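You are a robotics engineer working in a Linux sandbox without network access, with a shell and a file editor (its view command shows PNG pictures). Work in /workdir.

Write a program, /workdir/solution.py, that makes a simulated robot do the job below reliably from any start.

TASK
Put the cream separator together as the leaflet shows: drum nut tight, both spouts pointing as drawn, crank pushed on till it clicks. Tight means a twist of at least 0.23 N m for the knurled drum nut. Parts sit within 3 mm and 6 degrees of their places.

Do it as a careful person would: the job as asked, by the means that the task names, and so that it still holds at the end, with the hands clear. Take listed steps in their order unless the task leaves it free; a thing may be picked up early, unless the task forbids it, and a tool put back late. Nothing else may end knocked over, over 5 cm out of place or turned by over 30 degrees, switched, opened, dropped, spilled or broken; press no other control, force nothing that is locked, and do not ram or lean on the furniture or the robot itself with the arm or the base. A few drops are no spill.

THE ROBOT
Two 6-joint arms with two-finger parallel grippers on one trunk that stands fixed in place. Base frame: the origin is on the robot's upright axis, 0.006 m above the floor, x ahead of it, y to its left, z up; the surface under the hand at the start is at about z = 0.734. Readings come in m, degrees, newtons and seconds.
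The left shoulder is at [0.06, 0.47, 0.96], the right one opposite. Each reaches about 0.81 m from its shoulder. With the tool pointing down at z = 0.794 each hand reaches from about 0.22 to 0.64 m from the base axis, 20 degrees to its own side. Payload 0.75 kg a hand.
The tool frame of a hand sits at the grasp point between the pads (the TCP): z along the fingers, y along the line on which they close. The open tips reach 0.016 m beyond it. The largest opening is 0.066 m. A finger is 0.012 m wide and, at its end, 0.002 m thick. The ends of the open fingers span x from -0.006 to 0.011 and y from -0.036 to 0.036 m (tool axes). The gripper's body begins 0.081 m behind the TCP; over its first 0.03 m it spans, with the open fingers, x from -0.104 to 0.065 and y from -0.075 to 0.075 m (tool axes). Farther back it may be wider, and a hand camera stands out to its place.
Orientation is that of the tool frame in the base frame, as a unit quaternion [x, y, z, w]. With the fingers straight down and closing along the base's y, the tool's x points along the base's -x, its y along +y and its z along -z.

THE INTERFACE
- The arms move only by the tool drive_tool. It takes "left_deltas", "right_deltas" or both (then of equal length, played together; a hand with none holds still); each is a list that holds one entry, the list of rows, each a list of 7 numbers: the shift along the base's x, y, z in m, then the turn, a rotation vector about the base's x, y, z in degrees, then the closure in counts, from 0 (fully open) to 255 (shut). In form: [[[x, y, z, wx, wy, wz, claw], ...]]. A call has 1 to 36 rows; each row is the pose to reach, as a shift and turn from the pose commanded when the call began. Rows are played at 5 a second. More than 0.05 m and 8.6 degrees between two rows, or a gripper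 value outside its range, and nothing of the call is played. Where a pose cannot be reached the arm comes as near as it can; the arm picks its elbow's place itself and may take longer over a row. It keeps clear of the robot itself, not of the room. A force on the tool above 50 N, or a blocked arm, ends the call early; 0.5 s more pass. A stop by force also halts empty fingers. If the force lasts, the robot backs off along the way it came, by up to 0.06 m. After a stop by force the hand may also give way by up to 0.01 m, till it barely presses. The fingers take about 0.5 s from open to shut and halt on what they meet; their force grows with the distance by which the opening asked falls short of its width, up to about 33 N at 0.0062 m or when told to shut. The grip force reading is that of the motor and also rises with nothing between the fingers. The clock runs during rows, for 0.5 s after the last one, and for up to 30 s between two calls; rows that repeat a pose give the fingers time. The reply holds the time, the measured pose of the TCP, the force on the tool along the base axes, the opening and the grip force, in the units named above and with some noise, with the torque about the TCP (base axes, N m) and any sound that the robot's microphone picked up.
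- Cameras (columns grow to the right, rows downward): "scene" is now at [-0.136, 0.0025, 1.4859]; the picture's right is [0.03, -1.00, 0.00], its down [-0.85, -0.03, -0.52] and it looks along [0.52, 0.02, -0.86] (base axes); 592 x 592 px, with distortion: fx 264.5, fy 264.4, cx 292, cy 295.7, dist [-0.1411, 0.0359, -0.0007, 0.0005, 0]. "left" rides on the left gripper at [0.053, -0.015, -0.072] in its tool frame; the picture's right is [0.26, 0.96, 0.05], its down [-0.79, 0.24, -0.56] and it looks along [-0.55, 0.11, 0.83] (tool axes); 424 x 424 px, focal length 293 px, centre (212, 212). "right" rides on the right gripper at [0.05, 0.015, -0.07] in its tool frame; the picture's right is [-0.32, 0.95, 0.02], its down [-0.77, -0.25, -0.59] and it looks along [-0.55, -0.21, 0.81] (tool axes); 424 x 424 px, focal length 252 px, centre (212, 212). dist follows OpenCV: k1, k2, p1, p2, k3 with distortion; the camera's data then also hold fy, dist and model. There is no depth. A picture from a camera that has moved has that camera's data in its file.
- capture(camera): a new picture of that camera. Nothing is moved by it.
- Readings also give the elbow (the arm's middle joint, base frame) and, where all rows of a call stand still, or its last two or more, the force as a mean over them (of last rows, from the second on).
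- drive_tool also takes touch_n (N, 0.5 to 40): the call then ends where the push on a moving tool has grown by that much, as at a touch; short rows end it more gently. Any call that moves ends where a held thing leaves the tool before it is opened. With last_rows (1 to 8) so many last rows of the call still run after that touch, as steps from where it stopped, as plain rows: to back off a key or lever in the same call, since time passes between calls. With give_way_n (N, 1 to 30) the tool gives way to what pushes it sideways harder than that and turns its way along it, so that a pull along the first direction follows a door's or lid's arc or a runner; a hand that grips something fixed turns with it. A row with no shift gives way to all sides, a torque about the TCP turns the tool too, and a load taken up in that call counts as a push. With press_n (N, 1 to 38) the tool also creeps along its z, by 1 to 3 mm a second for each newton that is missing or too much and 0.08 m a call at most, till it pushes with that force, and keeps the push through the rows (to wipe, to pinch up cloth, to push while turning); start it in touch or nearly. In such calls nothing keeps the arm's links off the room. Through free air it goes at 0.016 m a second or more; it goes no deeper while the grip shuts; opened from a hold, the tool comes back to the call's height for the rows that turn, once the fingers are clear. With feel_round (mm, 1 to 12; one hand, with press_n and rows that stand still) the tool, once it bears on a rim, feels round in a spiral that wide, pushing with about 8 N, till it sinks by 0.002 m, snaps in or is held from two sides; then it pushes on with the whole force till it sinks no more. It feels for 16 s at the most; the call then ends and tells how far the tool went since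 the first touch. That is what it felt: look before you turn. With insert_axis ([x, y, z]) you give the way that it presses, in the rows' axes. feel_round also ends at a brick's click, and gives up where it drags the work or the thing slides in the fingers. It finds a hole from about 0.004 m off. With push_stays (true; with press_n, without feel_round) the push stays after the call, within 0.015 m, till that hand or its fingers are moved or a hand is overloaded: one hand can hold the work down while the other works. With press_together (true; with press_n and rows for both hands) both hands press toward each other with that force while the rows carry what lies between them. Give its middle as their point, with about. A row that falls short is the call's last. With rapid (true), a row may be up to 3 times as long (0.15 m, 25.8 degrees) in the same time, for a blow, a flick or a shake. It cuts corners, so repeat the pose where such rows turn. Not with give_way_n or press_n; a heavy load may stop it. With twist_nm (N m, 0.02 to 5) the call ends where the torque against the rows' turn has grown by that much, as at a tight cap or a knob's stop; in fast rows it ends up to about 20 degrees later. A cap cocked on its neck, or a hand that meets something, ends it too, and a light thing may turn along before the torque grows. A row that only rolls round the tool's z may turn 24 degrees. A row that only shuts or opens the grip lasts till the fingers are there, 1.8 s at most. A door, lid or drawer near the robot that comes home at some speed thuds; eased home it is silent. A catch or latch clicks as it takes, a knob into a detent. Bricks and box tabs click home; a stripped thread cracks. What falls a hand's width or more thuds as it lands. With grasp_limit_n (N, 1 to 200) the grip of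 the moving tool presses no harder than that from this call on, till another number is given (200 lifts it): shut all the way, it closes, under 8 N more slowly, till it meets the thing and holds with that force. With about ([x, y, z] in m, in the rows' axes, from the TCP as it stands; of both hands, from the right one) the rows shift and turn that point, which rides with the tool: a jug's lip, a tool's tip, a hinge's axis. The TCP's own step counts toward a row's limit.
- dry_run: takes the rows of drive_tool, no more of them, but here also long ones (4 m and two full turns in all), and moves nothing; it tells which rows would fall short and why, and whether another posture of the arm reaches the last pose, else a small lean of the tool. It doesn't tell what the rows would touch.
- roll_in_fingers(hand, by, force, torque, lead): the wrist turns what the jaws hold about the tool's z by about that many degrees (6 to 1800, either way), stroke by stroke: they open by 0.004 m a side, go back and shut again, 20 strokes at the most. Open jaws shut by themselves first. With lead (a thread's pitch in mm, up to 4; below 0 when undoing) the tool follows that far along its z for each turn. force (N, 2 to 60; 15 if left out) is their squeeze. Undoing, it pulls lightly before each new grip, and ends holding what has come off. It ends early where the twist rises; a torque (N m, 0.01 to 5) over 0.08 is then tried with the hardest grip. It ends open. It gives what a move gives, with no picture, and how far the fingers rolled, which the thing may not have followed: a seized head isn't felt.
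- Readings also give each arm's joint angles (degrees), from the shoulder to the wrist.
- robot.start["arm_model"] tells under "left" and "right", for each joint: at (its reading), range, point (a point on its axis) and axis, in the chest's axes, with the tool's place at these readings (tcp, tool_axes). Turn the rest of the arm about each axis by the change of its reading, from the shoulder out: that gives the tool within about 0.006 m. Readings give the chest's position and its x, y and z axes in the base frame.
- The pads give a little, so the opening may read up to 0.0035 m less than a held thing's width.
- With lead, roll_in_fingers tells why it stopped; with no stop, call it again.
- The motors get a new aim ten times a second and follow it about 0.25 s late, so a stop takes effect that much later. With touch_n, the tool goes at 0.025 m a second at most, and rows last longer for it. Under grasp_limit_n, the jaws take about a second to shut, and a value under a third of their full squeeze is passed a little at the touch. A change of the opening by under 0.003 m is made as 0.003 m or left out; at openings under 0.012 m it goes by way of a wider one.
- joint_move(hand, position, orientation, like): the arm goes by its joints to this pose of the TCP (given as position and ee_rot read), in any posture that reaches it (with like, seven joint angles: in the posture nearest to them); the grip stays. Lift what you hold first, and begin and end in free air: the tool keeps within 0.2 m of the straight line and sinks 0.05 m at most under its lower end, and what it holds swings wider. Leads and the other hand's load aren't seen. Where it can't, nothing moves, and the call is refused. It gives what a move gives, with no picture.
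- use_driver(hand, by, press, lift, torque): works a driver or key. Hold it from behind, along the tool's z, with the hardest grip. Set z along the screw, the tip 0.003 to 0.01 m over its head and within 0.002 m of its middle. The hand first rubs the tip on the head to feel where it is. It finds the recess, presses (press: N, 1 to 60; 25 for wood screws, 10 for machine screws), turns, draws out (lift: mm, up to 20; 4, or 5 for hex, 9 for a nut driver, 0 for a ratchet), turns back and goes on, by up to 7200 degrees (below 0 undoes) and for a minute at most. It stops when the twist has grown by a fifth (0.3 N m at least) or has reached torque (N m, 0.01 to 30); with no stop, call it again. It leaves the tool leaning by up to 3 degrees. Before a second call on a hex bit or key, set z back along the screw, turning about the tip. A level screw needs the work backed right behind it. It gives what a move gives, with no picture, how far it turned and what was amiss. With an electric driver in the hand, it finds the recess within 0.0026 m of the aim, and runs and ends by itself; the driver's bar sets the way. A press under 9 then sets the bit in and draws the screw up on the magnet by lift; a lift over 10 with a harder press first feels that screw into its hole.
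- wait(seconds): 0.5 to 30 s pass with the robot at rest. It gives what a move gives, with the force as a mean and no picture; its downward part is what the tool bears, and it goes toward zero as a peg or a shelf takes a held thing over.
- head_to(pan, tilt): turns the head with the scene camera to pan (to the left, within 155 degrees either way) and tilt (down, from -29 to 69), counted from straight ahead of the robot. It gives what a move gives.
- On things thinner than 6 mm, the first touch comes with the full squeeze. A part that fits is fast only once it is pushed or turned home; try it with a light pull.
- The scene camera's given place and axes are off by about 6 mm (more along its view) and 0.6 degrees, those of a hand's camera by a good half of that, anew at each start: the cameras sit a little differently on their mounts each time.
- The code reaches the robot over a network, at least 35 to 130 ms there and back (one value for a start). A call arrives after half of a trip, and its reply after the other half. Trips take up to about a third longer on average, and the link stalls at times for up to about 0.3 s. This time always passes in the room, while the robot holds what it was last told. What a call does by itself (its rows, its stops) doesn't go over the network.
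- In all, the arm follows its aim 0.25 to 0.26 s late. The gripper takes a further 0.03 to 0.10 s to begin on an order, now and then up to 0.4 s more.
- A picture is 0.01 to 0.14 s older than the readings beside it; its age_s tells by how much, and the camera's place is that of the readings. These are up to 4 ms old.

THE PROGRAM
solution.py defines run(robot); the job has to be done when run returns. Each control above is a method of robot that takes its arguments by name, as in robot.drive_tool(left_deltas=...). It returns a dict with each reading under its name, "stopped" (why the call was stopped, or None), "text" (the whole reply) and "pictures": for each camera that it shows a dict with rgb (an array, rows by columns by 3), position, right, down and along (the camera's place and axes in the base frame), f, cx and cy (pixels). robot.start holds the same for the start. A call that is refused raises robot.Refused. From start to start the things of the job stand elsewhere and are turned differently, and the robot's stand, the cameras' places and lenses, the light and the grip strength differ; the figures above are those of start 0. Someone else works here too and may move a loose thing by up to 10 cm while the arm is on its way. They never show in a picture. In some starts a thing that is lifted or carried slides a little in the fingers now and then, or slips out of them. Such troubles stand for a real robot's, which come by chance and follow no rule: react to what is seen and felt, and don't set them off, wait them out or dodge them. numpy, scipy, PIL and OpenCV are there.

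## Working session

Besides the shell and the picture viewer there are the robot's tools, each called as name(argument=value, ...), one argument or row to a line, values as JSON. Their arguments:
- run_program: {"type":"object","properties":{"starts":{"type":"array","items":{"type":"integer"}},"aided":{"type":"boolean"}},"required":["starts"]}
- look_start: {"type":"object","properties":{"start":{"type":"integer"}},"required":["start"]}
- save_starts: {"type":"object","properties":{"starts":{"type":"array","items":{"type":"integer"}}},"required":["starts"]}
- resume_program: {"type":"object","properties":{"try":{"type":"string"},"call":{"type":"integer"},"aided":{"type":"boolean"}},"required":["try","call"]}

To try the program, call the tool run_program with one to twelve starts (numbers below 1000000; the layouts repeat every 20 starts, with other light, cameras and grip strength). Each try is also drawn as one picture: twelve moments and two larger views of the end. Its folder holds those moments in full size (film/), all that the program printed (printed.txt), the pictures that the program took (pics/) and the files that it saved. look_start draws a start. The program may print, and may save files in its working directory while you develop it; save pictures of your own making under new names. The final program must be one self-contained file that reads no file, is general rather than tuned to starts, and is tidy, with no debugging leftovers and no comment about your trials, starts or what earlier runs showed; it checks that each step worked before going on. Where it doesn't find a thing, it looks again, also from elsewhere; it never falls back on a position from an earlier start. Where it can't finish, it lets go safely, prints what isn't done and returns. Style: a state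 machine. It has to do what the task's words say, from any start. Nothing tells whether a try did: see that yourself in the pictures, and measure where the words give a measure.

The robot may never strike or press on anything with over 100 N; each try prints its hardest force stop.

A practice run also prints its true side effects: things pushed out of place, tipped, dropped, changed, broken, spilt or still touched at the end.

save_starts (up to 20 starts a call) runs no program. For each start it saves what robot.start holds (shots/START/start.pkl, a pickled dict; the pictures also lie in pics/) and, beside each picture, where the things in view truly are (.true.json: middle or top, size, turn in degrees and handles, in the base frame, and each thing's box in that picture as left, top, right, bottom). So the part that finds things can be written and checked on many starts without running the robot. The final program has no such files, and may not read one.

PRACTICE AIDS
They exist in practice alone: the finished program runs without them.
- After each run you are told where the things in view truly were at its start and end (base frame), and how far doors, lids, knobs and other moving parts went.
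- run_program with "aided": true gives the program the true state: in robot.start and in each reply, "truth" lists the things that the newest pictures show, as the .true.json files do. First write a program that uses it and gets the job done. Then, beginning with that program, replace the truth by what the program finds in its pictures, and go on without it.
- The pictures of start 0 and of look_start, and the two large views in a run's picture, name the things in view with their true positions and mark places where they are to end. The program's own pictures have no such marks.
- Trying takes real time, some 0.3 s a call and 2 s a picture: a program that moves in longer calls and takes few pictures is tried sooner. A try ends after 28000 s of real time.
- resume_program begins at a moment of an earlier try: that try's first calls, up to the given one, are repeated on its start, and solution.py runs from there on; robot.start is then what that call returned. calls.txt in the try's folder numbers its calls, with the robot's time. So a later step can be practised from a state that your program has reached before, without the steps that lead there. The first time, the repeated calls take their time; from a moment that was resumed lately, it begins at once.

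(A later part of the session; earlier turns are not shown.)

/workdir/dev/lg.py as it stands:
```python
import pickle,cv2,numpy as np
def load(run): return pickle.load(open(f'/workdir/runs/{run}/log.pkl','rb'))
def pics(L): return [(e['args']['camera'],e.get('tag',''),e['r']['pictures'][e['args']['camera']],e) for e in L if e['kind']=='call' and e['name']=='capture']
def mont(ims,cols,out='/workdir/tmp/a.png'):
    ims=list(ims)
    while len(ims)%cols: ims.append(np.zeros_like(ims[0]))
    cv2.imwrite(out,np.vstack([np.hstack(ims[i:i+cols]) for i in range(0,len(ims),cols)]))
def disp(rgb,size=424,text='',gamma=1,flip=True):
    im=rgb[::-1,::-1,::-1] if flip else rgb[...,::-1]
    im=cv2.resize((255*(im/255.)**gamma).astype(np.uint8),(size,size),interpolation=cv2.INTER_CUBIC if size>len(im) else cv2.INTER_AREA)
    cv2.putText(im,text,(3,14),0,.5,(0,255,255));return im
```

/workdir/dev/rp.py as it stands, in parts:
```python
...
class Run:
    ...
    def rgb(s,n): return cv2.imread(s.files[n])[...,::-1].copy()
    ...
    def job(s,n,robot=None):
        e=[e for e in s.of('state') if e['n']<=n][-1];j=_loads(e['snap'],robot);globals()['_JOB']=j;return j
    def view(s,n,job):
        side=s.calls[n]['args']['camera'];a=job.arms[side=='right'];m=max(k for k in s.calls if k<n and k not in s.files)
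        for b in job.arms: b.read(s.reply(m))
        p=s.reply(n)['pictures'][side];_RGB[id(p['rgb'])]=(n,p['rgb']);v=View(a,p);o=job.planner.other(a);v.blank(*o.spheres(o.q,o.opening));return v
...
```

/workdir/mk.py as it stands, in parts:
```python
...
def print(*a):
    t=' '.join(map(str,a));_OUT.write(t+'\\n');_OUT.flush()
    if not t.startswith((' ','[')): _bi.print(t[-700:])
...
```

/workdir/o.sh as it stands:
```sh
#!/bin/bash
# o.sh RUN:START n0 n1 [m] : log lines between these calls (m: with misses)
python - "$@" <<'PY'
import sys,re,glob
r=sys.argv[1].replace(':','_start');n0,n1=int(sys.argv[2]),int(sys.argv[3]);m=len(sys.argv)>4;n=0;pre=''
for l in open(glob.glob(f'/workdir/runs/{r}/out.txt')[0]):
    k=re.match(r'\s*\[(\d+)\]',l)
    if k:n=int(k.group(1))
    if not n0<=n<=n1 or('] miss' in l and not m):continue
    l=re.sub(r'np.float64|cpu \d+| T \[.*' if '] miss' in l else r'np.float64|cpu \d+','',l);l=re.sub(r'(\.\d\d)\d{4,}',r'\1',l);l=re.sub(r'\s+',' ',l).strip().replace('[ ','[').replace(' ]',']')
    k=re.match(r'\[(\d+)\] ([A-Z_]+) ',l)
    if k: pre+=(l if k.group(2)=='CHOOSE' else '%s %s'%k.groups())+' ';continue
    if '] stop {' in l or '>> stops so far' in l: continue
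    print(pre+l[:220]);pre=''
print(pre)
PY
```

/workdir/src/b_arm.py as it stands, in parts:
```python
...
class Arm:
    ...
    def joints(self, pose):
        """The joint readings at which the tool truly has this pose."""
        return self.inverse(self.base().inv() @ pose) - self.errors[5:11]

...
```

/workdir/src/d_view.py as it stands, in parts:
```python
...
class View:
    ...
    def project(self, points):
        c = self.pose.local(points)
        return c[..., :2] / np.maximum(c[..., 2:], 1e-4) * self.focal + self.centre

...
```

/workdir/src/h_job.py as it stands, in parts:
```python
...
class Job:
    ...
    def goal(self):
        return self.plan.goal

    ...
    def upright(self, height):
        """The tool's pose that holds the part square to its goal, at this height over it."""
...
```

run_program(
  starts=[224,227,230,231,232,233,234,235,236,239],
)

```text
start 224: the program ran to its end; ended at 1732 s after 955 calls; force stops 0; side effects: none; picture: runs/045_start224/film.png
truly, at the start (base frame, m): rubber sealing ring middle [0.466, -0.284, 0.759], turned 96.0 degrees; disc carrier middle [0.458, -0.178, 0.777], turned 68.0 degrees; cone disc middle [0.433, 0.353, 0.777], turned -27.0 degrees; cone disc middle [0.408, 0.272, 0.777], turned -138.0 degrees; cone disc middle [0.384, 0.192, 0.777], turned -75.0 degrees; cone disc middle [0.359, 0.111, 0.777], turned -20.0 degrees; cone disc middle [0.514, 0.328, 0.777], turned 15.0 degrees; cone disc middle [0.489, 0.248, 0.777], turned -84.0 degrees; cone disc middle [0.465, 0.167, 0.777], turned -85.0 degrees; cone disc middle [0.44, 0.086, 0.777], turned 168.0 degrees; brass top disc middle [0.609, 0.37, 0.759], turned 142.0 degrees; drum cover middle [0.358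, -0.192, 0.782], turned 68.0 degrees; white milk spout middle [0.616, 0.058, 0.779], turned 57.0 degrees; yellow cream spout middle [0.708, -0.172, 0.772], turned 28.0 degrees; float chamber middle [0.739, 0.288, 0.765], turned 100.0 degrees; red float middle [0.386, -0.012, 0.757], turned 34.0 degrees
truly, at the end (base frame, m): white milk spout middle [0.527, -0.045, 0.892], turned 168.0 degrees; yellow cream spout middle [0.478, -0.074, 0.947], turned -103.0 degrees; float chamber middle [0.518, -0.084, 0.988], turned 79.0 degrees; milk tank middle [0.518, -0.083, 1.047], turned -86.0 degrees; white tap plug middle [0.519, -0.083, 1.063], turned -160.0 degrees; crank handle middle [0.476, -0.188, 0.802], turned 167.0 degrees
The ring is in place, within 0.7 mm and 0.1 degrees.
The carrier is in place, within 0.9 mm and 0.1 degrees.
The disc is in place, within 0.4 mm and 0.3 degrees.
The disc is in place, within 0.4 mm and 0.4 degrees.
The disc is in place, within 1.2 mm and 0.3 degrees.
The disc is in place, within 0.4 mm and 1.0 degrees.
The disc is in place, within 0.5 mm and 0.4 degrees.
The disc is in place, within 0.2 mm and 0.5 degrees.
The disc is in place, within 0.6 mm and 0.3 degrees.
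The disc is in place, within 0.5 mm and 0.9 degrees.
The top disc is in place, within 0.3 mm and 0.9 degrees.
The cover is in place, within 0.7 mm and 2.5 degrees.
tighten: stopped in row 6 (right hand): the held thing left the tool; the commanded pose is now the measured one
The nut is in place, within 1.5 mm and 0.4 degrees.
The milk spout is in place, within 1.7 mm and 0.8 degrees.
The cream spout is in place, within 0.6 mm and 0.3 degrees.
The chamber is in place, within 0.9 mm and 0.2 degrees.
The float is in place, within 1.9 mm and 0.7 degrees.
The tank is in place, within 1.0 mm and 0.2 degrees.
The plug is in place, within 0.6 mm and 0.6 degrees.
The crank is in place, within 0.3 mm and 1.0 degrees.
The separator is put together.
wall 1997 cpu 121 calls 955

start 227: the program ran to its end; ended at 1408 s after 754 calls; force stops 0; side effects: none; picture: runs/045_start227/film.png
truly, at the start (base frame, m): rubber sealing ring middle [0.427, -0.02, 0.749], turned 77.0 degrees; disc carrier middle [0.348, -0.065, 0.766], turned -156.0 degrees; cone disc middle [0.248, 0.447, 0.766], turned -160.0 degrees; cone disc middle [0.258, 0.364, 0.766], turned 60.0 degrees; cone disc middle [0.267, 0.281, 0.766], turned -170.0 degrees; cone disc middle [0.276, 0.198, 0.766], turned 107.0 degrees; cone disc middle [0.331, 0.456, 0.766], turned 45.0 degrees; cone disc middle [0.341, 0.373, 0.766], turned -44.0 degrees; cone disc middle [0.35, 0.29, 0.766], turned -136.0 degrees; cone disc middle [0.359, 0.207, 0.766], turned -63.0 degrees; brass top disc middle [0.45, 0.686, 0.749], turned -83.0 degrees; drum cover middle [0.362, 0.112, 0.772], turned -77.0 degrees; white milk spout middle [0.514, 0.32, 0.768], turned 111.0 degrees; yellow cream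 spout middle [0.649, -0.037, 0.761], turned 18.0 degrees; float chamber middle [0.562, 0.489, 0.754], turned -178.0 degrees; milk tank middle [0.651, -0.322, 0.778], turned -22.0 degrees
truly, at the end (base frame, m): white milk spout middle [0.462, 0.178, 0.881], turned -170.0 degrees; yellow cream spout middle [0.428, 0.133, 0.935], turned -84.0 degrees; float chamber middle [0.469, 0.138, 0.976], turned 137.0 degrees; red float middle [0.47, 0.138, 0.972], turned 178.0 degrees; milk tank middle [0.469, 0.136, 1.037], turned 84.0 degrees; white tap plug middle [0.32, 0.062, 0.792], turned -155.0 degrees; crank handle middle [0.345, -0.192, 0.746], turned 167.0 degrees; drying board middle [0.304, 0.327, 0.757], turned -83.0 degrees
The ring is in place, within 1.2 mm and 0.4 degrees.
The carrier is in place, within 0.5 mm and 0.3 degrees.
The disc is in place, within 0.4 mm and 0.1 degrees.
The disc is in place, within 1.0 mm and 0.4 degrees.
The disc is in place, within 0.9 mm and 0.6 degrees.
The disc is in place, within 0.8 mm and 0.6 degrees.
The disc is in place, within 0.4 mm and 0.5 degrees.
The disc is in place, within 0.3 mm and 0.6 degrees.
The disc is in place, within 0.9 mm and 0.4 degrees.
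The disc is in place, within 0.8 mm and 0.2 degrees.
The top disc is in place, within 0.7 mm and 0.7 degrees.
The cover is in place, within 0.5 mm and 0.9 degrees.
The nut is in place, within 0.4 mm and 1.9 degrees.
The milk spout is in place, within 0.6 mm and 2.7 degrees.
The cream spout is in place, within 0.6 mm and 0.2 degrees.
The chamber is in place, within 1.2 mm and 0.1 degrees.
The float is in place, within 1.4 mm and 0.9 degrees.
lower: out of reach
lift: out of reach
lift: out of reach
lift: out of reach
lift: out of reach
lift: out of reach
lift: out of reach
lift: out of reach
lift: out of reach
lift: out of reach
lift: out of reach
Giving up: too many tries to get on after a stop.
lift: out of reach
lift: out of reach
lift: out of reach
lift: out of reach
lift: out of reach
lift: out of reach
lift: out of reach
lift: out of reach
lift: out of reach
lift: out of reach
lift: out of reach
Giving up: too many tries to get on after a stop.
Not done: 1 x tank, 1 x plug, 1 x crank
wall 1615 cpu 117 calls 754

start 230: the program ran to its end; ended at 1713 s after 900 calls; force stops 1, the hardest at 50 N; side effects: none; picture: runs/045_start230/film.png
truly, at the start (base frame, m): rubber sealing ring middle [0.46, -0.051, 0.745], turned 102.0 degrees; disc carrier middle [0.31, 0.144, 0.765], turned -151.0 degrees; cone disc middle [0.226, 0.518, 0.765], turned -14.0 degrees; cone disc middle [0.23, 0.428, 0.765], turned -170.0 degrees; cone disc middle [0.235, 0.338, 0.765], turned 103.0 degrees; cone disc middle [0.239, 0.247, 0.765], turned -127.0 degrees; cone disc middle [0.316, 0.523, 0.765], turned -179.0 degrees; cone disc middle [0.321, 0.432, 0.765], turned 30.0 degrees; cone disc middle [0.325, 0.342, 0.765], turned -21.0 degrees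; cone disc middle [0.329, 0.252, 0.765], turned -113.0 degrees; brass top disc middle [0.26, 0.618, 0.746], turned -59.0 degrees; drum cover middle [0.462, -0.396, 0.77], turned -27.0 degrees; white milk spout middle [0.507, 0.328, 0.766], turned 89.0 degrees; yellow cream spout middle [0.581, 0.096, 0.759], turned -146.0 degrees; float chamber middle [0.478, 0.553, 0.752], turned -72.0 degrees; red float middle [0.256, 0.081, 0.743], turned 115.0 degrees
truly, at the end (base frame, m): white milk spout middle [0.435, 0.16, 0.889], turned -169.0 degrees; yellow cream spout middle [0.399, 0.112, 0.947], turned -82.0 degrees; float chamber middle [0.442, 0.117, 0.991], turned -179.0 degrees; milk tank middle [0.442, 0.117, 1.054], turned 90.0 degrees; white tap plug middle [0.443, 0.116, 1.071], turned 153.0 degrees; crank handle middle [0.437, -0.005, 0.798], turned -170.0 degrees; drying board middle [0.278, 0.385, 0.755], turned -87.0 degrees
The ring is in place, within 1.5 mm and 0.2 degrees.
The carrier is in place, within 0.4 mm and 0.4 degrees.
The disc is in place, within 0.7 mm and 0.1 degrees.
The disc is in place, within 0.7 mm and 0.3 degrees.
The disc is in place, within 1.3 mm and 0.3 degrees.
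The disc is in place, within 0.6 mm and 0.6 degrees.
The disc is in place, within 0.7 mm and 0.1 degrees.
The disc is in place, within 0.9 mm and 0.4 degrees.
The disc is in place, within 0.9 mm and 0.4 degrees.
The disc is in place, within 0.6 mm and 0.5 degrees.
The top disc is in place, within 0.8 mm and 0.6 degrees.
The cover is in place, within 1.7 mm and 2.7 degrees.
engage: stopped in row 2 (right hand): the force on the tool passed its limit at 50 N (the readings are from after the stop); the commanded pose is now the measured one
The nut is in place, within 0.1 mm and 1.0 degrees.
The milk spout is in place, within 0.7 mm and 1.7 degrees.
The cream spout is in place, within 1.8 mm and 0.5 degrees.
The chamber is in place, within 1.8 mm and 0.2 degrees.
The float is in place, within 1.4 mm and 0.3 degrees.
The tank is in place, within 1.3 mm and 0.6 degrees.
The plug is in place, within 1.3 mm and 0.6 degrees.
The crank is in place, within 0.6 mm and 1.3 degrees.
The separator is put together.
wall 2019 cpu 162 calls 900

start 231: the program ran to its end; ended at 1741 s after 988 calls; force stops 2, the hardest at 50 N; side effects: none; picture: runs/045_start231/film.png
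truly, at the start (base frame, m): rubber sealing ring middle [0.458, -0.129, 0.76], turned 72.0 degrees; disc carrier middle [0.316, -0.08, 0.779], turned -137.0 degrees; cone disc middle [0.289, 0.544, 0.779], turned 151.0 degrees; cone disc middle [0.293, 0.457, 0.779], turned 18.0 degrees; cone disc middle [0.296, 0.37, 0.779], turned -35.0 degrees; cone disc middle [0.299, 0.283, 0.779], turned -19.0 degrees; cone disc middle [0.377, 0.547, 0.779], turned -163.0 degrees; cone disc middle [0.38, 0.46, 0.779], turned 70.0 degrees; cone disc middle [0.383, 0.373, 0.779], turned 12.0 degrees; cone disc middle [0.386, 0.286, 0.779], turned 20.0 degrees; brass top disc middle [0.488, 0.667, 0.76], turned 132.0 degrees; drum cover middle [0.376, 0.142, 0.784], turned 94.0 degrees; white milk spout middle [0.571, 0.281, 0.78], turned 95.0 degrees; yellow cream spout middle [0.608, -0.038, 0.774], turned 75.0 degrees; float chamber middle [0.577, 0.466, 0.767], turned -27.0 degrees; red float middle [0.343, -0.001, 0.758], turned 120.0 degrees
truly, at the end (base frame, m): white milk spout middle [0.504, 0.175, 0.898], turned -178.0 degrees; yellow cream spout middle [0.463, 0.131, 0.955], turned -88.0 degrees; float chamber middle [0.506, 0.133, 0.997], turned -35.0 degrees; milk tank middle [0.507, 0.132, 1.058], turned -98.0 degrees; white tap plug middle [0.506, 0.132, 1.074], turned -118.0 degrees; crank handle middle [0.497, 0.018, 0.804], turned -177.0 degrees; drying board middle [0.337, 0.415, 0.769], turned -88.0 degrees
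The ring is in place, within 0.3 mm and 0.2 degrees.
The carrier is in place, within 0.8 mm and 0.1 degrees.
The disc is in place, within 0.4 mm and 0.1 degrees.
The disc is in place, within 0.7 mm and 0.8 degrees.
The disc is in place, within 1.2 mm and 0.5 degrees.
The disc is in place, within 1.3 mm and 0.6 degrees.
The disc is in place, within 1.3 mm and 0.5 degrees.
The disc is in place, within 0.5 mm and 0.4 degrees.
The disc is in place, within 1.2 mm and 0.4 degrees.
The disc is in place, within 0.5 mm and 0.5 degrees.
The top disc is in place, within 0.7 mm and 0.2 degrees.
The cover is in place, within 0.6 mm and 2.0 degrees.
The nut is in place, within 0.7 mm and 1.5 degrees.
The milk spout is in place, within 1.2 mm and 0.6 degrees.
The cream spout is in place, within 0.8 mm and 0.9 degrees.
The chamber is in place, within 0.7 mm and 0.2 degrees.
The float is in place, within 2.0 mm and 1.9 degrees.
The tank is in place, within 1.6 mm and 0.2 degrees.
The plug is in place, within 1.2 mm and 1.0 degrees.
press: stopped in row 3 (right hand): the force on the tool passed its limit at 50 N (the readings are from after the stop); the commanded pose is now the measured one
press: stopped in row 3 (right hand): the force on the tool passed its limit at 50 N (the readings are from after the stop); the commanded pose is now the measured one
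The crank is in place, within 1.0 mm and 1.3 degrees.
The separator is put together.
wall 1982 cpu 128 calls 988

start 232: the program ran to its end; ended at 1724 s after 951 calls; force stops 0; side effects: none; picture: runs/045_start232/film.png
truly, at the start (base frame, m): rubber sealing ring middle [0.432, -0.217, 0.749], turned 114.0 degrees; disc carrier middle [0.328, -0.212, 0.769], turned -13.0 degrees; cone disc middle [0.303, 0.423, 0.769], turned -59.0 degrees; cone disc middle [0.308, 0.335, 0.769], turned 127.0 degrees; cone disc middle [0.312, 0.248, 0.769], turned -55.0 degrees; cone disc middle [0.317, 0.16, 0.769], turned -76.0 degrees; cone disc middle [0.39, 0.427, 0.769], turned -150.0 degrees; cone disc middle [0.395, 0.34, 0.769], turned 53.0 degrees; cone disc middle [0.4, 0.252, 0.769], turned 11.0 degrees; cone disc middle [0.404, 0.165, 0.769], turned -100.0 degrees; brass top disc middle [0.369, 0.059, 0.75], turned 121.0 degrees; drum cover middle [0.604, 0.108, 0.774], turned -152.0 degrees; white milk spout middle [0.648, -0.106, 0.77], turned -158.0 degrees; yellow cream spout middle [0.59, 0.223, 0.763], turned 60.0 degrees; float chamber middle [0.585, 0.39, 0.757], turned -111.0 degrees; red float middle [0.564, 0.537, 0.748], turned -72.0 degrees
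truly, at the end (base frame, m): white milk spout middle [0.502, 0.056, 0.889], turned 180.0 degrees; yellow cream spout middle [0.459, 0.013, 0.946], turned -88.0 degrees; float chamber middle [0.502, 0.014, 0.988], turned -96.0 degrees; milk tank middle [0.503, 0.014, 1.049], turned 114.0 degrees; white tap plug middle [0.504, 0.013, 1.066], turned -112.0 degrees; crank handle middle [0.48, -0.102, 0.8], turned -179.0 degrees
The ring is in place, within 1.2 mm and 0.2 degrees.
The carrier is in place, within 0.5 mm and 0.2 degrees.
The disc is in place, within 0.7 mm and 0.3 degrees.
The disc is in place, within 1.1 mm and 0.4 degrees.
The disc is in place, within 0.6 mm and 0.1 degrees.
The disc is in place, within 0.6 mm and 0.5 degrees.
The disc is in place, within 1.0 mm and 0.1 degrees.
The disc is in place, within 0.8 mm and 0.3 degrees.
The disc is in place, within 0.7 mm and 0.1 degrees.
The disc is in place, within 0.5 mm and 0.1 degrees.
The top disc is in place, within 1.0 mm and 0.2 degrees.
The cover is in place, within 0.6 mm and 1.6 degrees.
tighten: the fingers are held back
The nut is in place, within 1.4 mm and 1.3 degrees.
The milk spout is in place, within 1.1 mm and 1.1 degrees.
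The cream spout is in place, within 1.0 mm and 0.6 degrees.
The chamber is in place, within 1.0 mm and 0.1 degrees.
The float is in place, within 0.9 mm and 0.6 degrees.
The tank is in place, within 0.8 mm and 0.1 degrees.
The plug is in place, within 0.6 mm and 0.7 degrees.
The crank is in place, within 0.7 mm and 0.3 degrees.
The separator is put together.
wall 1964 cpu 109 calls 951

start 233: the program ran to its end; ended at 1880 s after 960 calls; force stops 0; side effects: none; picture: runs/045_start233/film.png
truly, at the start (base frame, m): rubber sealing ring middle [0.36, -0.204, 0.76], turned -48.0 degrees; disc carrier middle [0.361, 0.188, 0.78], turned 70.0 degrees; cone disc middle [0.337, 0.612, 0.78], turned 26.0 degrees; cone disc middle [0.321, 0.52, 0.78], turned -125.0 degrees; cone disc middle [0.306, 0.429, 0.78], turned 145.0 degrees; cone disc middle [0.29, 0.337, 0.78], turned 109.0 degrees; cone disc middle [0.429, 0.596, 0.78], turned 154.0 degrees; cone disc middle [0.413, 0.505, 0.78], turned -36.0 degrees; cone disc middle [0.397, 0.413, 0.78], turned 17.0 degrees; cone disc middle [0.382, 0.322, 0.78], turned 60.0 degrees; brass top disc middle [0.655, 0.078, 0.761], turned 96.0 degrees; drum cover middle [0.295, -0.123, 0.786], turned -76.0 degrees; white milk spout middle [0.554, -0.068, 0.782], turned 9.0 degrees; yellow cream spout middle [0.613, 0.32, 0.775], turned -9.0 degrees; float chamber middle [0.564, 0.498, 0.767], turned -102.0 degrees; red float middle [0.621, 0.664, 0.758], turned 169.0 degrees
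truly, at the end (base frame, m): white milk spout middle [0.49, 0.185, 0.907], turned -178.0 degrees; yellow cream spout middle [0.445, 0.14, 0.967], turned -90.0 degrees; float chamber middle [0.491, 0.141, 1.013], turned -166.0 degrees; milk tank middle [0.492, 0.14, 1.077], turned -55.0 degrees; white tap plug middle [0.491, 0.14, 1.095], turned 24.0 degrees; crank handle middle [0.466, 0.018, 0.813], turned -179.0 degrees; drying board middle [0.36, 0.467, 0.77], turned -100.0 degrees
The ring is in place, within 1.2 mm and 0.2 degrees.
The carrier is in place, within 0.6 mm and 0.3 degrees.
The disc is in place, within 0.8 mm and 0.4 degrees.
The disc is in place, within 0.6 mm and 0.5 degrees.
The disc is in place, within 0.6 mm and 0.4 degrees.
The disc is in place, within 0.9 mm and 0.6 degrees.
The disc is in place, within 1.1 mm and 0.2 degrees.
The disc is in place, within 1.0 mm and 0.2 degrees.
The disc is in place, within 1.6 mm and 0.1 degrees.
The disc is in place, within 2.0 mm and 0.3 degrees.
The top disc is in place, within 0.6 mm and 0.2 degrees.
The cover is in place, within 0.7 mm and 1.9 degrees.
The nut is in place, within 0.5 mm and 0.5 degrees.
The milk spout is in place, within 0.7 mm and 3.0 degrees.
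The cream spout is in place, within 0.7 mm and 0.3 degrees.
The chamber is in place, within 1.9 mm and 0.2 degrees.
The float is in place, within 1.2 mm and 1.7 degrees.
The tank is in place, within 0.5 mm and 0.8 degrees.
The plug is in place, within 2.2 mm and 1.0 degrees.
The crank is in place, within 0.3 mm and 0.6 degrees.
The separator is put together.
wall 2209 cpu 215 calls 960

start 234: the program ran to its end; ended at 1875 s after 1005 calls; force stops 0; side effects: none; picture: runs/045_start234/film.png
truly, at the start (base frame, m): rubber sealing ring middle [0.324, -0.24, 0.75], turned 71.0 degrees; disc carrier middle [0.33, 0.164, 0.769], turned -115.0 degrees; cone disc middle [0.298, 0.664, 0.768], turned -64.0 degrees; cone disc middle [0.298, 0.578, 0.768], turned -60.0 degrees; cone disc middle [0.299, 0.493, 0.768], turned 24.0 degrees; cone disc middle [0.299, 0.407, 0.768], turned 27.0 degrees; cone disc middle [0.384, 0.664, 0.768], turned 149.0 degrees; cone disc middle [0.384, 0.579, 0.768], turned -62.0 degrees; cone disc middle [0.384, 0.493, 0.768], turned 90.0 degrees; cone disc middle [0.385, 0.408, 0.768], turned -84.0 degrees; brass top disc middle [0.652, 0.226, 0.751], turned -177.0 degrees; drum cover middle [0.372, 0.078, 0.774], turned -94.0 degrees; white milk spout middle [0.607, -0.083, 0.77], turned 53.0 degrees; yellow cream spout middle [0.694, 0.129, 0.763], turned 116.0 degrees; float chamber middle [0.576, 0.456, 0.757], turned -101.0 degrees; red float middle [0.496, 0.57, 0.748], turned -35.0 degrees
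truly, at the end (base frame, m): white milk spout middle [0.505, 0.222, 0.886], turned 179.0 degrees; yellow cream spout middle [0.463, 0.179, 0.941], turned -89.0 degrees; float chamber middle [0.506, 0.18, 0.983], turned -129.0 degrees; milk tank middle [0.505, 0.181, 1.042], turned 86.0 degrees; white tap plug middle [0.505, 0.18, 1.058], turned -43.0 degrees; crank handle middle [0.487, 0.068, 0.795], turned -179.0 degrees; drying board middle [0.342, 0.536, 0.759], turned -90.0 degrees
The ring is in place, within 0.3 mm and 0.5 degrees.
The carrier is in place, within 0.6 mm and 0.2 degrees.
The disc is in place, within 0.5 mm and 0.4 degrees.
The disc is in place, within 1.1 mm and 0.4 degrees.
The disc is in place, within 0.4 mm and 0.1 degrees.
The disc is in place, within 0.7 mm and 0.1 degrees.
The disc is in place, within 0.9 mm and 0.1 degrees.
The disc is in place, within 0.6 mm and 0.1 degrees.
The disc is in place, within 0.5 mm and 0.1 degrees.
The disc is in place, within 1.4 mm and 0.3 degrees.
The top disc is in place, within 0.9 mm and 0.2 degrees.
The cover is in place, within 0.4 mm and 1.6 degrees.
The nut is in place, within 0.7 mm and 0.8 degrees.
The milk spout is in place, within 0.5 mm and 1.1 degrees.
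The cream spout is in place, within 1.1 mm and 0.3 degrees.
The chamber is in place, within 0.7 mm and 0.4 degrees.
The float is in place, within 1.4 mm and 0.7 degrees.
The tank is in place, within 0.9 mm and 0.5 degrees.
The plug is in place, within 1.6 mm and 0.5 degrees.
The crank is in place, within 0.4 mm and 1.0 degrees.
The separator is put together.
wall 2172 cpu 164 calls 1005

start 235: the program ran to its end; ended at 1634 s after 924 calls; force stops 0; side effects: none; picture: runs/045_start235/film.png
truly, at the start (base frame, m): rubber sealing ring middle [0.387, -0.33, 0.761], turned 110.0 degrees; disc carrier middle [0.277, -0.195, 0.779], turned -161.0 degrees; cone disc middle [0.357, 0.466, 0.779], turned 176.0 degrees; cone disc middle [0.361, 0.383, 0.779], turned 51.0 degrees; cone disc middle [0.364, 0.3, 0.779], turned 163.0 degrees; cone disc middle [0.367, 0.217, 0.779], turned -176.0 degrees; cone disc middle [0.44, 0.47, 0.779], turned 91.0 degrees; cone disc middle [0.444, 0.387, 0.779], turned -137.0 degrees; cone disc middle [0.447, 0.303, 0.779], turned 160.0 degrees; cone disc middle [0.45, 0.22, 0.779], turned -104.0 degrees; brass top disc middle [0.403, 0.11, 0.761], turned 97.0 degrees; drum cover middle [0.6, 0.013, 0.784], turned -100.0 degrees; white milk spout middle [0.675, -0.165, 0.781], turned -140.0 degrees; yellow cream spout middle [0.587, 0.204, 0.774], turned -143.0 degrees; float chamber middle [0.605, 0.518, 0.767], turned 77.0 degrees; red float middle [0.548, 0.422, 0.759], turned -122.0 degrees
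truly, at the end (base frame, m): white milk spout middle [0.497, 0.098, 0.893], turned 175.0 degrees; yellow cream spout middle [0.454, 0.061, 0.947], turned -94.0 degrees; float chamber middle [0.494, 0.058, 0.988], turned -13.0 degrees; milk tank middle [0.494, 0.057, 1.046], turned -143.0 degrees; white tap plug middle [0.494, 0.057, 1.061], turned 45.0 degrees; crank handle middle [0.469, -0.05, 0.805], turned 177.0 degrees; ring rest middle [0.388, -0.324, 0.753], turned -83.0 degrees; drying board middle [0.404, 0.343, 0.77], turned -88.0 degrees
The ring is in place, within 0.5 mm and 0.5 degrees.
The carrier is in place, within 0.5 mm and 0.1 degrees.
The disc is in place, within 0.4 mm and 0.8 degrees.
The disc is in place, within 0.3 mm and 0.9 degrees.
The disc is in place, within 0.6 mm and 0.7 degrees.
The disc is in place, within 1.1 mm and 0.6 degrees.
The disc is in place, within 1.2 mm and 0.2 degrees.
The disc is in place, within 1.1 mm and 0.2 degrees.
The disc is in place, within 0.4 mm and 0.1 degrees.
The disc is in place, within 0.4 mm and 0.2 degrees.
The top disc is in place, within 0.5 mm and 0.3 degrees.
The cover is in place, within 0.7 mm and 2.3 degrees.
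The nut is in place, within 1.4 mm and 0.7 degrees.
The milk spout is in place, within 0.3 mm and 0.4 degrees.
The cream spout is in place, within 0.8 mm and 0.4 degrees.
The chamber is in place, within 1.7 mm and 0.3 degrees.
The float is in place, within 2.0 mm and 1.0 degrees.
The tank is in place, within 0.6 mm and 0.4 degrees.
The plug is in place, within 0.4 mm and 0.1 degrees.
The crank is in place, within 1.2 mm and 1.6 degrees.
The separator is put together.
wall 1904 cpu 101 calls 924

start 236: the program ran to its end; ended at 1070 s after 591 calls; force stops 0; side effects: sep cover is still touched; picture: runs/045_start236/film.png
truly, at the start (base frame, m): rubber sealing ring middle [0.428, -0.128, 0.757], turned 49.0 degrees; disc carrier middle [0.315, -0.086, 0.777], turned 3.0 degrees; cone disc middle [0.299, 0.506, 0.776], turned 57.0 degrees; cone disc middle [0.301, 0.418, 0.776], turned 85.0 degrees; cone disc middle [0.304, 0.33, 0.776], turned 15.0 degrees; cone disc middle [0.306, 0.241, 0.776], turned 23.0 degrees; cone disc middle [0.387, 0.508, 0.776], turned -81.0 degrees; cone disc middle [0.39, 0.42, 0.776], turned -54.0 degrees; cone disc middle [0.392, 0.332, 0.776], turned 143.0 degrees; cone disc middle [0.394, 0.244, 0.776], turned 60.0 degrees; brass top disc middle [0.389, 0.09, 0.758], turned -163.0 degrees; drum cover middle [0.659, 0.042, 0.782], turned -78.0 degrees; white milk spout middle [0.634, -0.128, 0.778], turned -58.0 degrees; yellow cream spout middle [0.699, 0.171, 0.771], turned -131.0 degrees; float chamber middle [0.572, 0.558, 0.764], turned -27.0 degrees; red float middle [0.447, 0.6, 0.756], turned -12.0 degrees
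truly, at the end (base frame, m): rubber sealing ring middle [0.519, 0.092, 0.878], turned -2.0 degrees; brass top disc middle [0.52, 0.09, 0.936], turned 178.0 degrees; drum cover middle [0.224, -0.045, 0.772], turned -180.0 degrees; white milk spout middle [0.634, -0.128, 0.778], turned -58.0 degrees; yellow cream spout middle [0.699, 0.171, 0.771], turned -131.0 degrees; float chamber middle [0.572, 0.558, 0.764], turned -27.0 degrees; red float middle [0.447, 0.6, 0.756], turned -12.0 degrees; milk tank middle [0.58, -0.351, 0.789], turned -44.0 degrees; white tap plug middle [0.429, -0.031, 0.803], turned -36.0 degrees; knurled drum nut middle [0.52, 0.236, 0.75], turned -174.0 degrees; crank handle middle [0.372, -0.253, 0.755], turned 169.0 degrees; drying board middle [0.347, 0.375, 0.767], turned -88.0 degrees
The ring is in place, within 1.1 mm and 0.6 degrees.
The carrier is in place, within 0.7 mm and 0.3 degrees.
The disc is in place, within 0.5 mm and 0.5 degrees.
The disc is in place, within 1.1 mm and 0.4 degrees.
The disc is in place, within 0.8 mm and 0.5 degrees.
The disc is in place, within 1.3 mm and 0.0 degrees.
The disc is in place, within 1.2 mm and 1.1 degrees.
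The disc is in place, within 1.2 mm and 0.6 degrees.
The disc is in place, within 0.9 mm and 0.9 degrees.
The disc is in place, within 1.3 mm and 0.4 degrees.
The top disc is in place, within 1.0 mm and 0.6 degrees.
carry: stopped in row 7 (left hand): the held thing left the tool; the commanded pose is now the measured one
Giving up: too many tries to find the cover.
Not done: 1 x cover, 1 x nut, 1 x milk spout, 1 x cream spout, 1 x chamber, 1 x float, 1 x tank, 1 x plug, 1 x crank
wall 1381 cpu 165 calls 591

start 239: the program ran to its end; ended at 1799 s after 986 calls; force stops 1, the hardest at 50 N; side effects: none; picture: runs/045_start239/film.png
truly, at the start (base frame, m): rubber sealing ring middle [0.458, 0.534, 0.763], turned -133.0 degrees; disc carrier middle [0.435, -0.052, 0.783], turned 110.0 degrees; cone disc middle [0.373, 0.423, 0.783], turned 7.0 degrees; cone disc middle [0.37, 0.335, 0.783], turned 135.0 degrees; cone disc middle [0.367, 0.247, 0.783], turned -123.0 degrees; cone disc middle [0.364, 0.158, 0.783], turned -13.0 degrees; cone disc middle [0.461, 0.42, 0.783], turned 156.0 degrees; cone disc middle [0.458, 0.332, 0.783], turned 91.0 degrees; cone disc middle [0.455, 0.243, 0.783], turned -167.0 degrees; cone disc middle [0.452, 0.155, 0.783], turned 109.0 degrees; brass top disc middle [0.341, 0.047, 0.764], turned 59.0 degrees; drum cover middle [0.326, -0.235, 0.789], turned -109.0 degrees; white milk spout middle [0.659, 0.203, 0.785], turned 89.0 degrees; yellow cream spout middle [0.734, -0.168, 0.778], turned 92.0 degrees; float chamber middle [0.618, 0.354, 0.771], turned -87.0 degrees; red float middle [0.368, -0.392, 0.762], turned 86.0 degrees
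truly, at the end (base frame, m): white milk spout middle [0.551, 0.037, 0.904], turned 176.0 degrees; yellow cream spout middle [0.505, -0.003, 0.961], turned -94.0 degrees; float chamber middle [0.548, -0.007, 1.004], turned -88.0 degrees; milk tank middle [0.548, -0.006, 1.066], turned 161.0 degrees; white tap plug middle [0.548, -0.006, 1.082], turned 58.0 degrees; crank handle middle [0.515, -0.12, 0.815], turned 177.0 degrees; ring rest middle [0.457, 0.533, 0.755], turned -109.0 degrees
The ring is in place, within 0.4 mm and 0.2 degrees.
The carrier is in place, within 0.2 mm and 0.1 degrees.
grasp: the fingers are held back
The disc is in place, within 0.6 mm and 0.1 degrees.
The disc is in place, within 0.7 mm and 0.1 degrees.
The disc is in place, within 0.7 mm and 0.3 degrees.
The disc is in place, within 0.5 mm and 0.4 degrees.
The disc is in place, within 0.7 mm and 0.2 degrees.
The disc is in place, within 0.2 mm and 0.6 degrees.
The disc is in place, within 0.6 mm and 0.5 degrees.
The disc is in place, within 1.1 mm and 0.4 degrees.
The top disc is in place, within 1.0 mm and 0.3 degrees.
The cover is in place, within 0.2 mm and 2.1 degrees.
tighten: the fingers are held back
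tighten: stopped in row 12 (right hand): the force on the tool passed its limit at 50 N (the readings are from after the stop); the commanded pose is now the measured one
The nut is in place, within 0.4 mm and 1.2 degrees.
The milk spout is in place, within 0.8 mm and 0.8 degrees.
The cream spout is in place, within 1.2 mm and 0.4 degrees.
The chamber is in place, within 1.2 mm and 0.3 degrees.
The float is in place, within 2.0 mm and 0.7 degrees.
The tank is in place, within 1.5 mm and 0.1 degrees.
The plug is in place, within 0.7 mm and 0.5 degrees.
The crank is in place, within 1.0 mm and 0.8 degrees.
The separator is put together.
wall 1977 cpu 111 calls 986
```

```bash
cd /workdir
cp -r src old/src45; ./o.sh 045:227 690 730 m | cut -c1-330 | tail -32; grep -m3 "out of reach" runs/045_start227/out.txt | cut -c1-500
```

```text
690 CARRY 692 ALIGN track float [695, 694] merit 77 75 77 moved [1.2 -0.5 -0.1] [0. -0.2 1.] on body [-2.2 3.7 298.6]
695 LOWER [696] miss [0.1 -1.1 1.] 0.3deg open 44.0 F [1.6 1. 5.5]
[697] miss [-0.4 0.3 -1.3] 0.2deg open 44.0 F [-0.6 1.3 3.6]
[698] miss [0. 0.5 0.2] 0.3deg open 44.0 F [2.3 0.8 5.6]
[699] miss [0.2 -0.2 0.4] 0.2deg open 44.0 F [1.8 1.2 5.]
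track float [700, 701] merit 72 71 72 72 moved [0.6 -0.4 -0.6] [0.5 -0. 0.4] on body [-0.3 0.2 263.2]
[702] miss [-0.1 -0.3 0.] 0.2deg open 44.0 F [3.1 0.7 6.1]
[703] miss [0.2 -0.1 -0.1] 0.2deg open 44.0 F [1.2 -0.1 5.4]
[704] miss [-0.4 0. -1.1] 0.4deg open 44.0 F [-0.7 0.5 4.2]
704 RELEASE 707 VERIFY track float [708, 709] merit 81 81 81 21 moved [0.6 1.2 -0.5] [-0.1 -0.9 0.] on body [0.8 1.2 238.2]
The float is in place, within 1.4 mm and 0.9 degrees.
[709] CHOOSE 17 tank plan 4.00 right lean 55 q [32. -20. 46. -64. 48. 90.] [56. -38. 31. 30. 49. -42.]
709 APPROACH track tank [711] merit 73 73 73 73 moved [-1.7 2.5 0.8] [0. -0. -0.] on body
711 GRASP [713] miss [-3.5 -1.2 -1.9] 1.0deg open 16.5 F [-18.8 -4.4 3.]
[714] miss [-0.4 -0.4 -0.8] 0.4deg open 16.5 F [-17.4 -3.4 5.5]
[715] miss [-0.6 0.2 0.3] 0.3deg open 16.5 F [-18.5 -3.1 4.3]
[716] miss [0.5 -0.2 -0.1] 0.2deg open 16.5 F [-17.9 -2.6 5.4]
[717] miss [0.5 0.2 -1.1] 0.3deg open 16.5 F [-19.4 -3. 5.5]
718 LIFT 719 CARRY 722 ALIGN track tank [727, 724, 726] merit 70 66 69 68 69 67 moved [1.2 -1. 0.9] [-0.5 -1.9 -0.1] on body [-2.8 -3.6 294.7]
727 LOWER lower: out of reach
727 RECOVER 728 LIFT lift: out of reach
728 RECOVER 729 LIFT lift: out of reach
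729 RECOVER 730 LIFT lift: out of reach
730 RECOVER 
lower: out of reach
lift: out of reach
lift: out of reach
```

```bash
cd /workdir && ./o.sh 045:236 440 600 | grep -v "find \(milk\|cream\|chamber\|tank\|stand\|crank\|plug\|float\|nut\)" | cut -c1-200 | tail -22
```

```text
[448] CHOOSE 11 cover plan 18.78 left lean 51 q [-27. -12. 24. -46. 38. 46.] [-73. -30. 62. 62. 32. -99.]
448 APPROACH track cover [450] merit 60 34 60 60 moved [-1. -0.3 2.1] [0. 0. 0.] on body
450 GRASP 459 LIFT 460 CARRY 463 ALIGN track cover [464] merit 60 47 59 59 60 55 moved [3.2 1.2 -1.] [-0.2 0.3 1.] on body [-197.7 -213.5 49.2]
464 LOWER 470 RELEASE [473] CHOOSE 11 cover plan 0.15 left lean 35 q [-65. -31. 55. -3. 30. -0.] [-39. -53. 67. -2. 40. -3.]
473 APPROACH track cover [475] merit 61 61 61 moved [0.1 -0.4 -1.] [0. 0. 0.] on body
475 GRASP 484 LIFT 485 CARRY carry: stopped in row 7 (left hand): the held thing left the tool; the commanded pose is now the measured one
486 RECOVER [490] CHOOSE 11 cover 490 SEARCH find cover 8 7 6 [0.26, -0.159]
find cover 24 20 18 [0.755, 0.711]
find cover 24 20 20 [0.755, 0.711]
find cover 35 24 22 [0.211, 0.229]
[527] CHOOSE 11 cover 527 SEARCH find cover 13 8 7 [0.455, 0.051]
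find cover 25 23 18 [0.761, 0.711]
find cover 28 25 23 [0.228, 0.229]
find cover 28 25 23 [0.228, 0.229]
[561] CHOOSE 11 cover 561 SEARCH find cover 11 10 6 [0.423, -0.13]
find cover 25 21 21 [0.759, 0.71]
find cover 25 21 21 [0.759, 0.71]
find cover 25 23 21 [0.759, 0.71]
[589] CHOOSE 11 cover 589 SEARCH Giving up: too many tries to find the cover.
589 GIVE_UP 589 FINISH 591 REPORT Not done: 1 x cover, 1 x nut, 1 x milk spout, 1 x cream spout, 1 x chamber, 1 x float, 1 x tank, 1 x plug, 1 x crank
wall 1381 calls 591
```

```bash
cd /workdir/dev && cat > t50.py <<'E'
from rp import *
R=Run('045:236');j=R.job(490);w=j.world
print('table',w.table,'scale',w.scale,'parked',R.job(475).part.pose.p,'lost at',j.part.pose.p*1e3, 'bench near edge', w.bench.pose([-.275,0,0])*1e3)
P=np.array([0.224,-0.045,0.772]);ims=[]
for n in sorted(R.files):
    if n<490 or n>527: continue
    v=R.view(n,j);u=v.project(P)
    if (u>0).all() and (u<424).all():
        im=v.rgb[...,::-1].copy();cv2.circle(im,tuple(map(int,u)),45,(0,255,0));im=im[::-1,::-1].copy();cv2.putText(im,str(n),(3,14),0,.5,(0,255,255));ims.append(im)
print(len(ims));cv2.imwrite('../tmp/a.png',np.hstack(ims[:3]))
R=Run('045:227');j=R.job(727);a=j.arm
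for h in (j.goal.rise,.013,.009,0): print(h,np.degrees(a.joints(j.upright(h))))
print(np.degrees(a.q))
E
python t50.py
```

```text
table 0.7418907712578718 scale 0.997009502861738 parked [ 0.3 -0.1  0.7] lost at [387.2 -82.  870.4] bench near edge [235.1  51.4 739.8]
6
0.029747638128251763 [ 54.8 -25.8   0.2  28.9  67.3 -29.1]
0.013 [ 54.8 -31.4  14.4  30.9  59.7 -33.7]
0.009 [ 54.8 -32.2  16.8  31.3  58.4 -34.6]
0 [ 55.9 -37.   28.8  30.8  50.2 -39.8]
[ 56.7 -34.5  18.8  25.4  57.7 -34.7]
```

View /workdir/tmp/a.png

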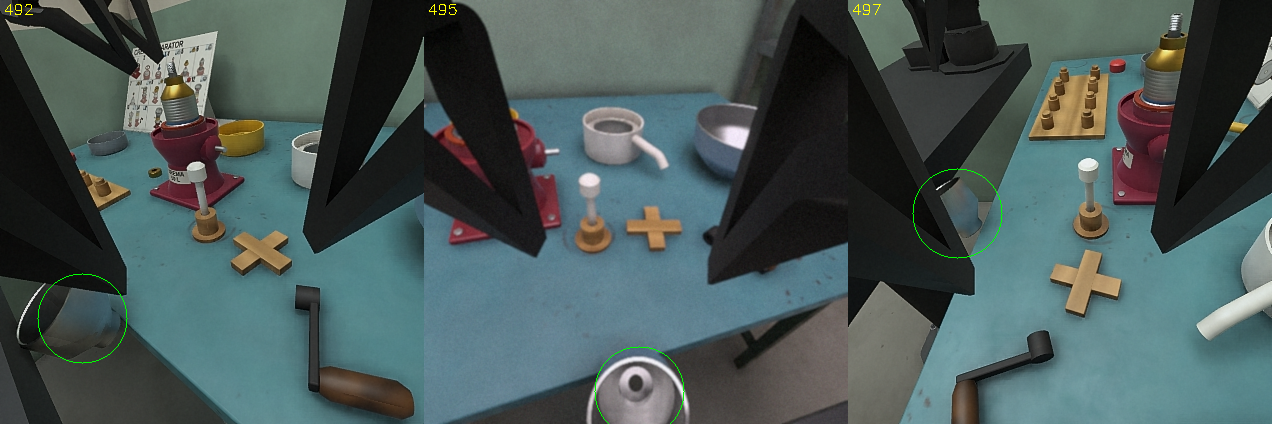

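```bash
cd /workdir && ./o.sh 045:231 935 990 | sed "s/'force': //; s/'at': array//; s/'off': array//; s/'turn'://" | cut -c1-150 | grep -n "press\|heard\|track\|CHOOSE" | tail -40; n=$(grep -n "passed its limit" runs/045_start230/out.txt | head -1 | cut -d: -f1); sed -n "$((n-7)),$((n+4))p" runs/045_start230/out.txt | sed 's/np.float64//g' | cut -c1-130
```

```text
1:936 PRESS [937] press {4, ([1.6, -88.4, 93.5]), ([1.5, 0.3, -1.]),  0.7}
2:[938] press {7, ([1.6, -88.4, 93.4]), ([1.5, 0.3, -1.1]),  0.7}
3:[939] press {10, ([-1.5, -87.9, 89.3]), ([-1.4, -0. , -5.1]),  0.7}
4:[940] press {13, ([-2.5, -87.7, 88.2]), ([-2.5, -0.1, -6.1]),  0.2}
5:[941] press {15, ([-2.9, -87.7, 88.1]), ([-3. , -0.1, -6.]),  0.4}
6:[942] press {18, ([-2.8, -87.8, 87.8]), ([-3.2, 0. , -6.2]),  1.1}
7:[943] press {21, ([-2.9, -87.8, 87.9]), ([-3.3, 0. , -6.1]),  1.2}
8:[944] press {24, ([-3.5, -87.4, 88.3]), ([-4.1, 0.1, -5.5]),  1.8}
9:[945] press {27, ([-3.8, -87.3, 88.5]), ([-4.5, 0. , -5.2]),  2.2}
10:press: stopped in row 3 (right hand): the force on the tool passed its limit at 50 N (the readings are from after the stop); the commanded pose is now
11:946 RECOVER 947 LIFT 948 CARRY 949 ALIGN track crank [951, 950] merit 67 52 67 67 67 68 moved [5. -0.8 -0.3] [1.4 0.4 1.3] on body [-3.5 -111.4 87.2]
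12:951 LOWER 960 PRESS [961] press {4, ([1. , -87.6, 93.7]), ([0.8, 0.1, -0.5]),  0.5}
13:[962] press {7, ([0.7, -85.9, 92.9]), ([0.6, 0. , -1.3]),  0.2}
14:[963] press {8, ([-1.4, -79.4, 94.]), ([-0.9, -0.6, -0.3]),  1.5}
15:[964] press {3, ([-1. , -75.4, 94.]), ([-0.6, -0.4, -0.3]),  1.0}
16:[965] press {2, ([0.2, -75.2, 93.6]), ([0.2, -0.1, -0.6]),  0.4}
17:[966] press {5, ([0.4, -75. , 93.5]), ([0.2, 0.1, -0.7]),  0.4}
18:[967] press {7, ([0.4, -75. , 93.5]), ([0.2, 0.1, -0.7]),  0.3}
19:[968] press {10, ([0.4, -74.6, 93.3]), ([0.2, 0.1, -0.9]),  0.3}
20:[969] press {13, ([0.3, -74.4, 93.4]), ([0.2, 0.1, -0.9]),  0.3}
21:[970] >> heard: snap
22:[970] press {16, ([0.1, -73.5, 93.1]), ([0.2, -0.3, -0.9]),  0.9}
23:971 RELEASE 974 VERIFY track crank [975, 976] merit 76 76 77 76 77 77 24 17 moved [-0.7 -0.7 -0.1] [1.4 -3.3 0.5] on body [-0.8 -75. 94.2]
25:[976] CHOOSE 20 - 976 CHECK_SPOUT [980] bearing {'what': 'milk spout', 'off': -1.2}
26:[980] CHOOSE 20 - 980 CHECK_SPOUT [984] bearing {'what': 'cream spout', 'off': -0.4}
27:[984] CHOOSE 20 - 984 FINISH 988 REPORT The separator is put together.
   [485] miss [-0.4 -0.3  1.5] 0.6deg open 30.7 F [30.8  0.3  3. ] T [-0.33, 0.22, -0.01]
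   [486] miss [-1.9  0.3 -2.7] 0.1deg open 30.7 F [ 6.5 -0.2  5. ] T [-0.2, 0.17, 0.03]
   [487] miss [-2.  -0.1 -1.5] 0.2deg open 30.7 F [-8.3  0.6  2.2] T [-0.15, 0.07, -0.02]
   [488] miss [-1.6 -0.1 -1.1] 0.5deg open 30.7 F [-4.3 -1.1  8.2] T [-0.58, 0.55, 0.06]
   [489] miss [-1.3 -0.1 -0.1] 0.4deg open 30.7 F [-15.8   0.1   7.8] T [-0.58, 0.68, -0.04]
   [490] miss [-1.3 -0.1 -0.1] 0.3deg open 30.7 F [-35.7   0.5   3.5] T [-0.6, 0.68, -0.08]
[490] ENGAGE 12 nut  cpu 129
   [491] stop {'text': '', 'stopped': 'stopped in row 2 (right hand): the force on the tool passed its limit at 50 N (the readings
engage: stopped in row 2 (right hand): the force on the tool passed its limit at 50 N (the readings are from after the stop); the 
[491] RECOVER 12 nut  cpu 129
[495] TIGHTEN 12 nut  cpu 129
   [499] miss [ 0.9 -1.2  1.3] 0.4deg open 44.9 F [25.6 -0.9  6.5] T [0.3, 0.23, -0.04]
```

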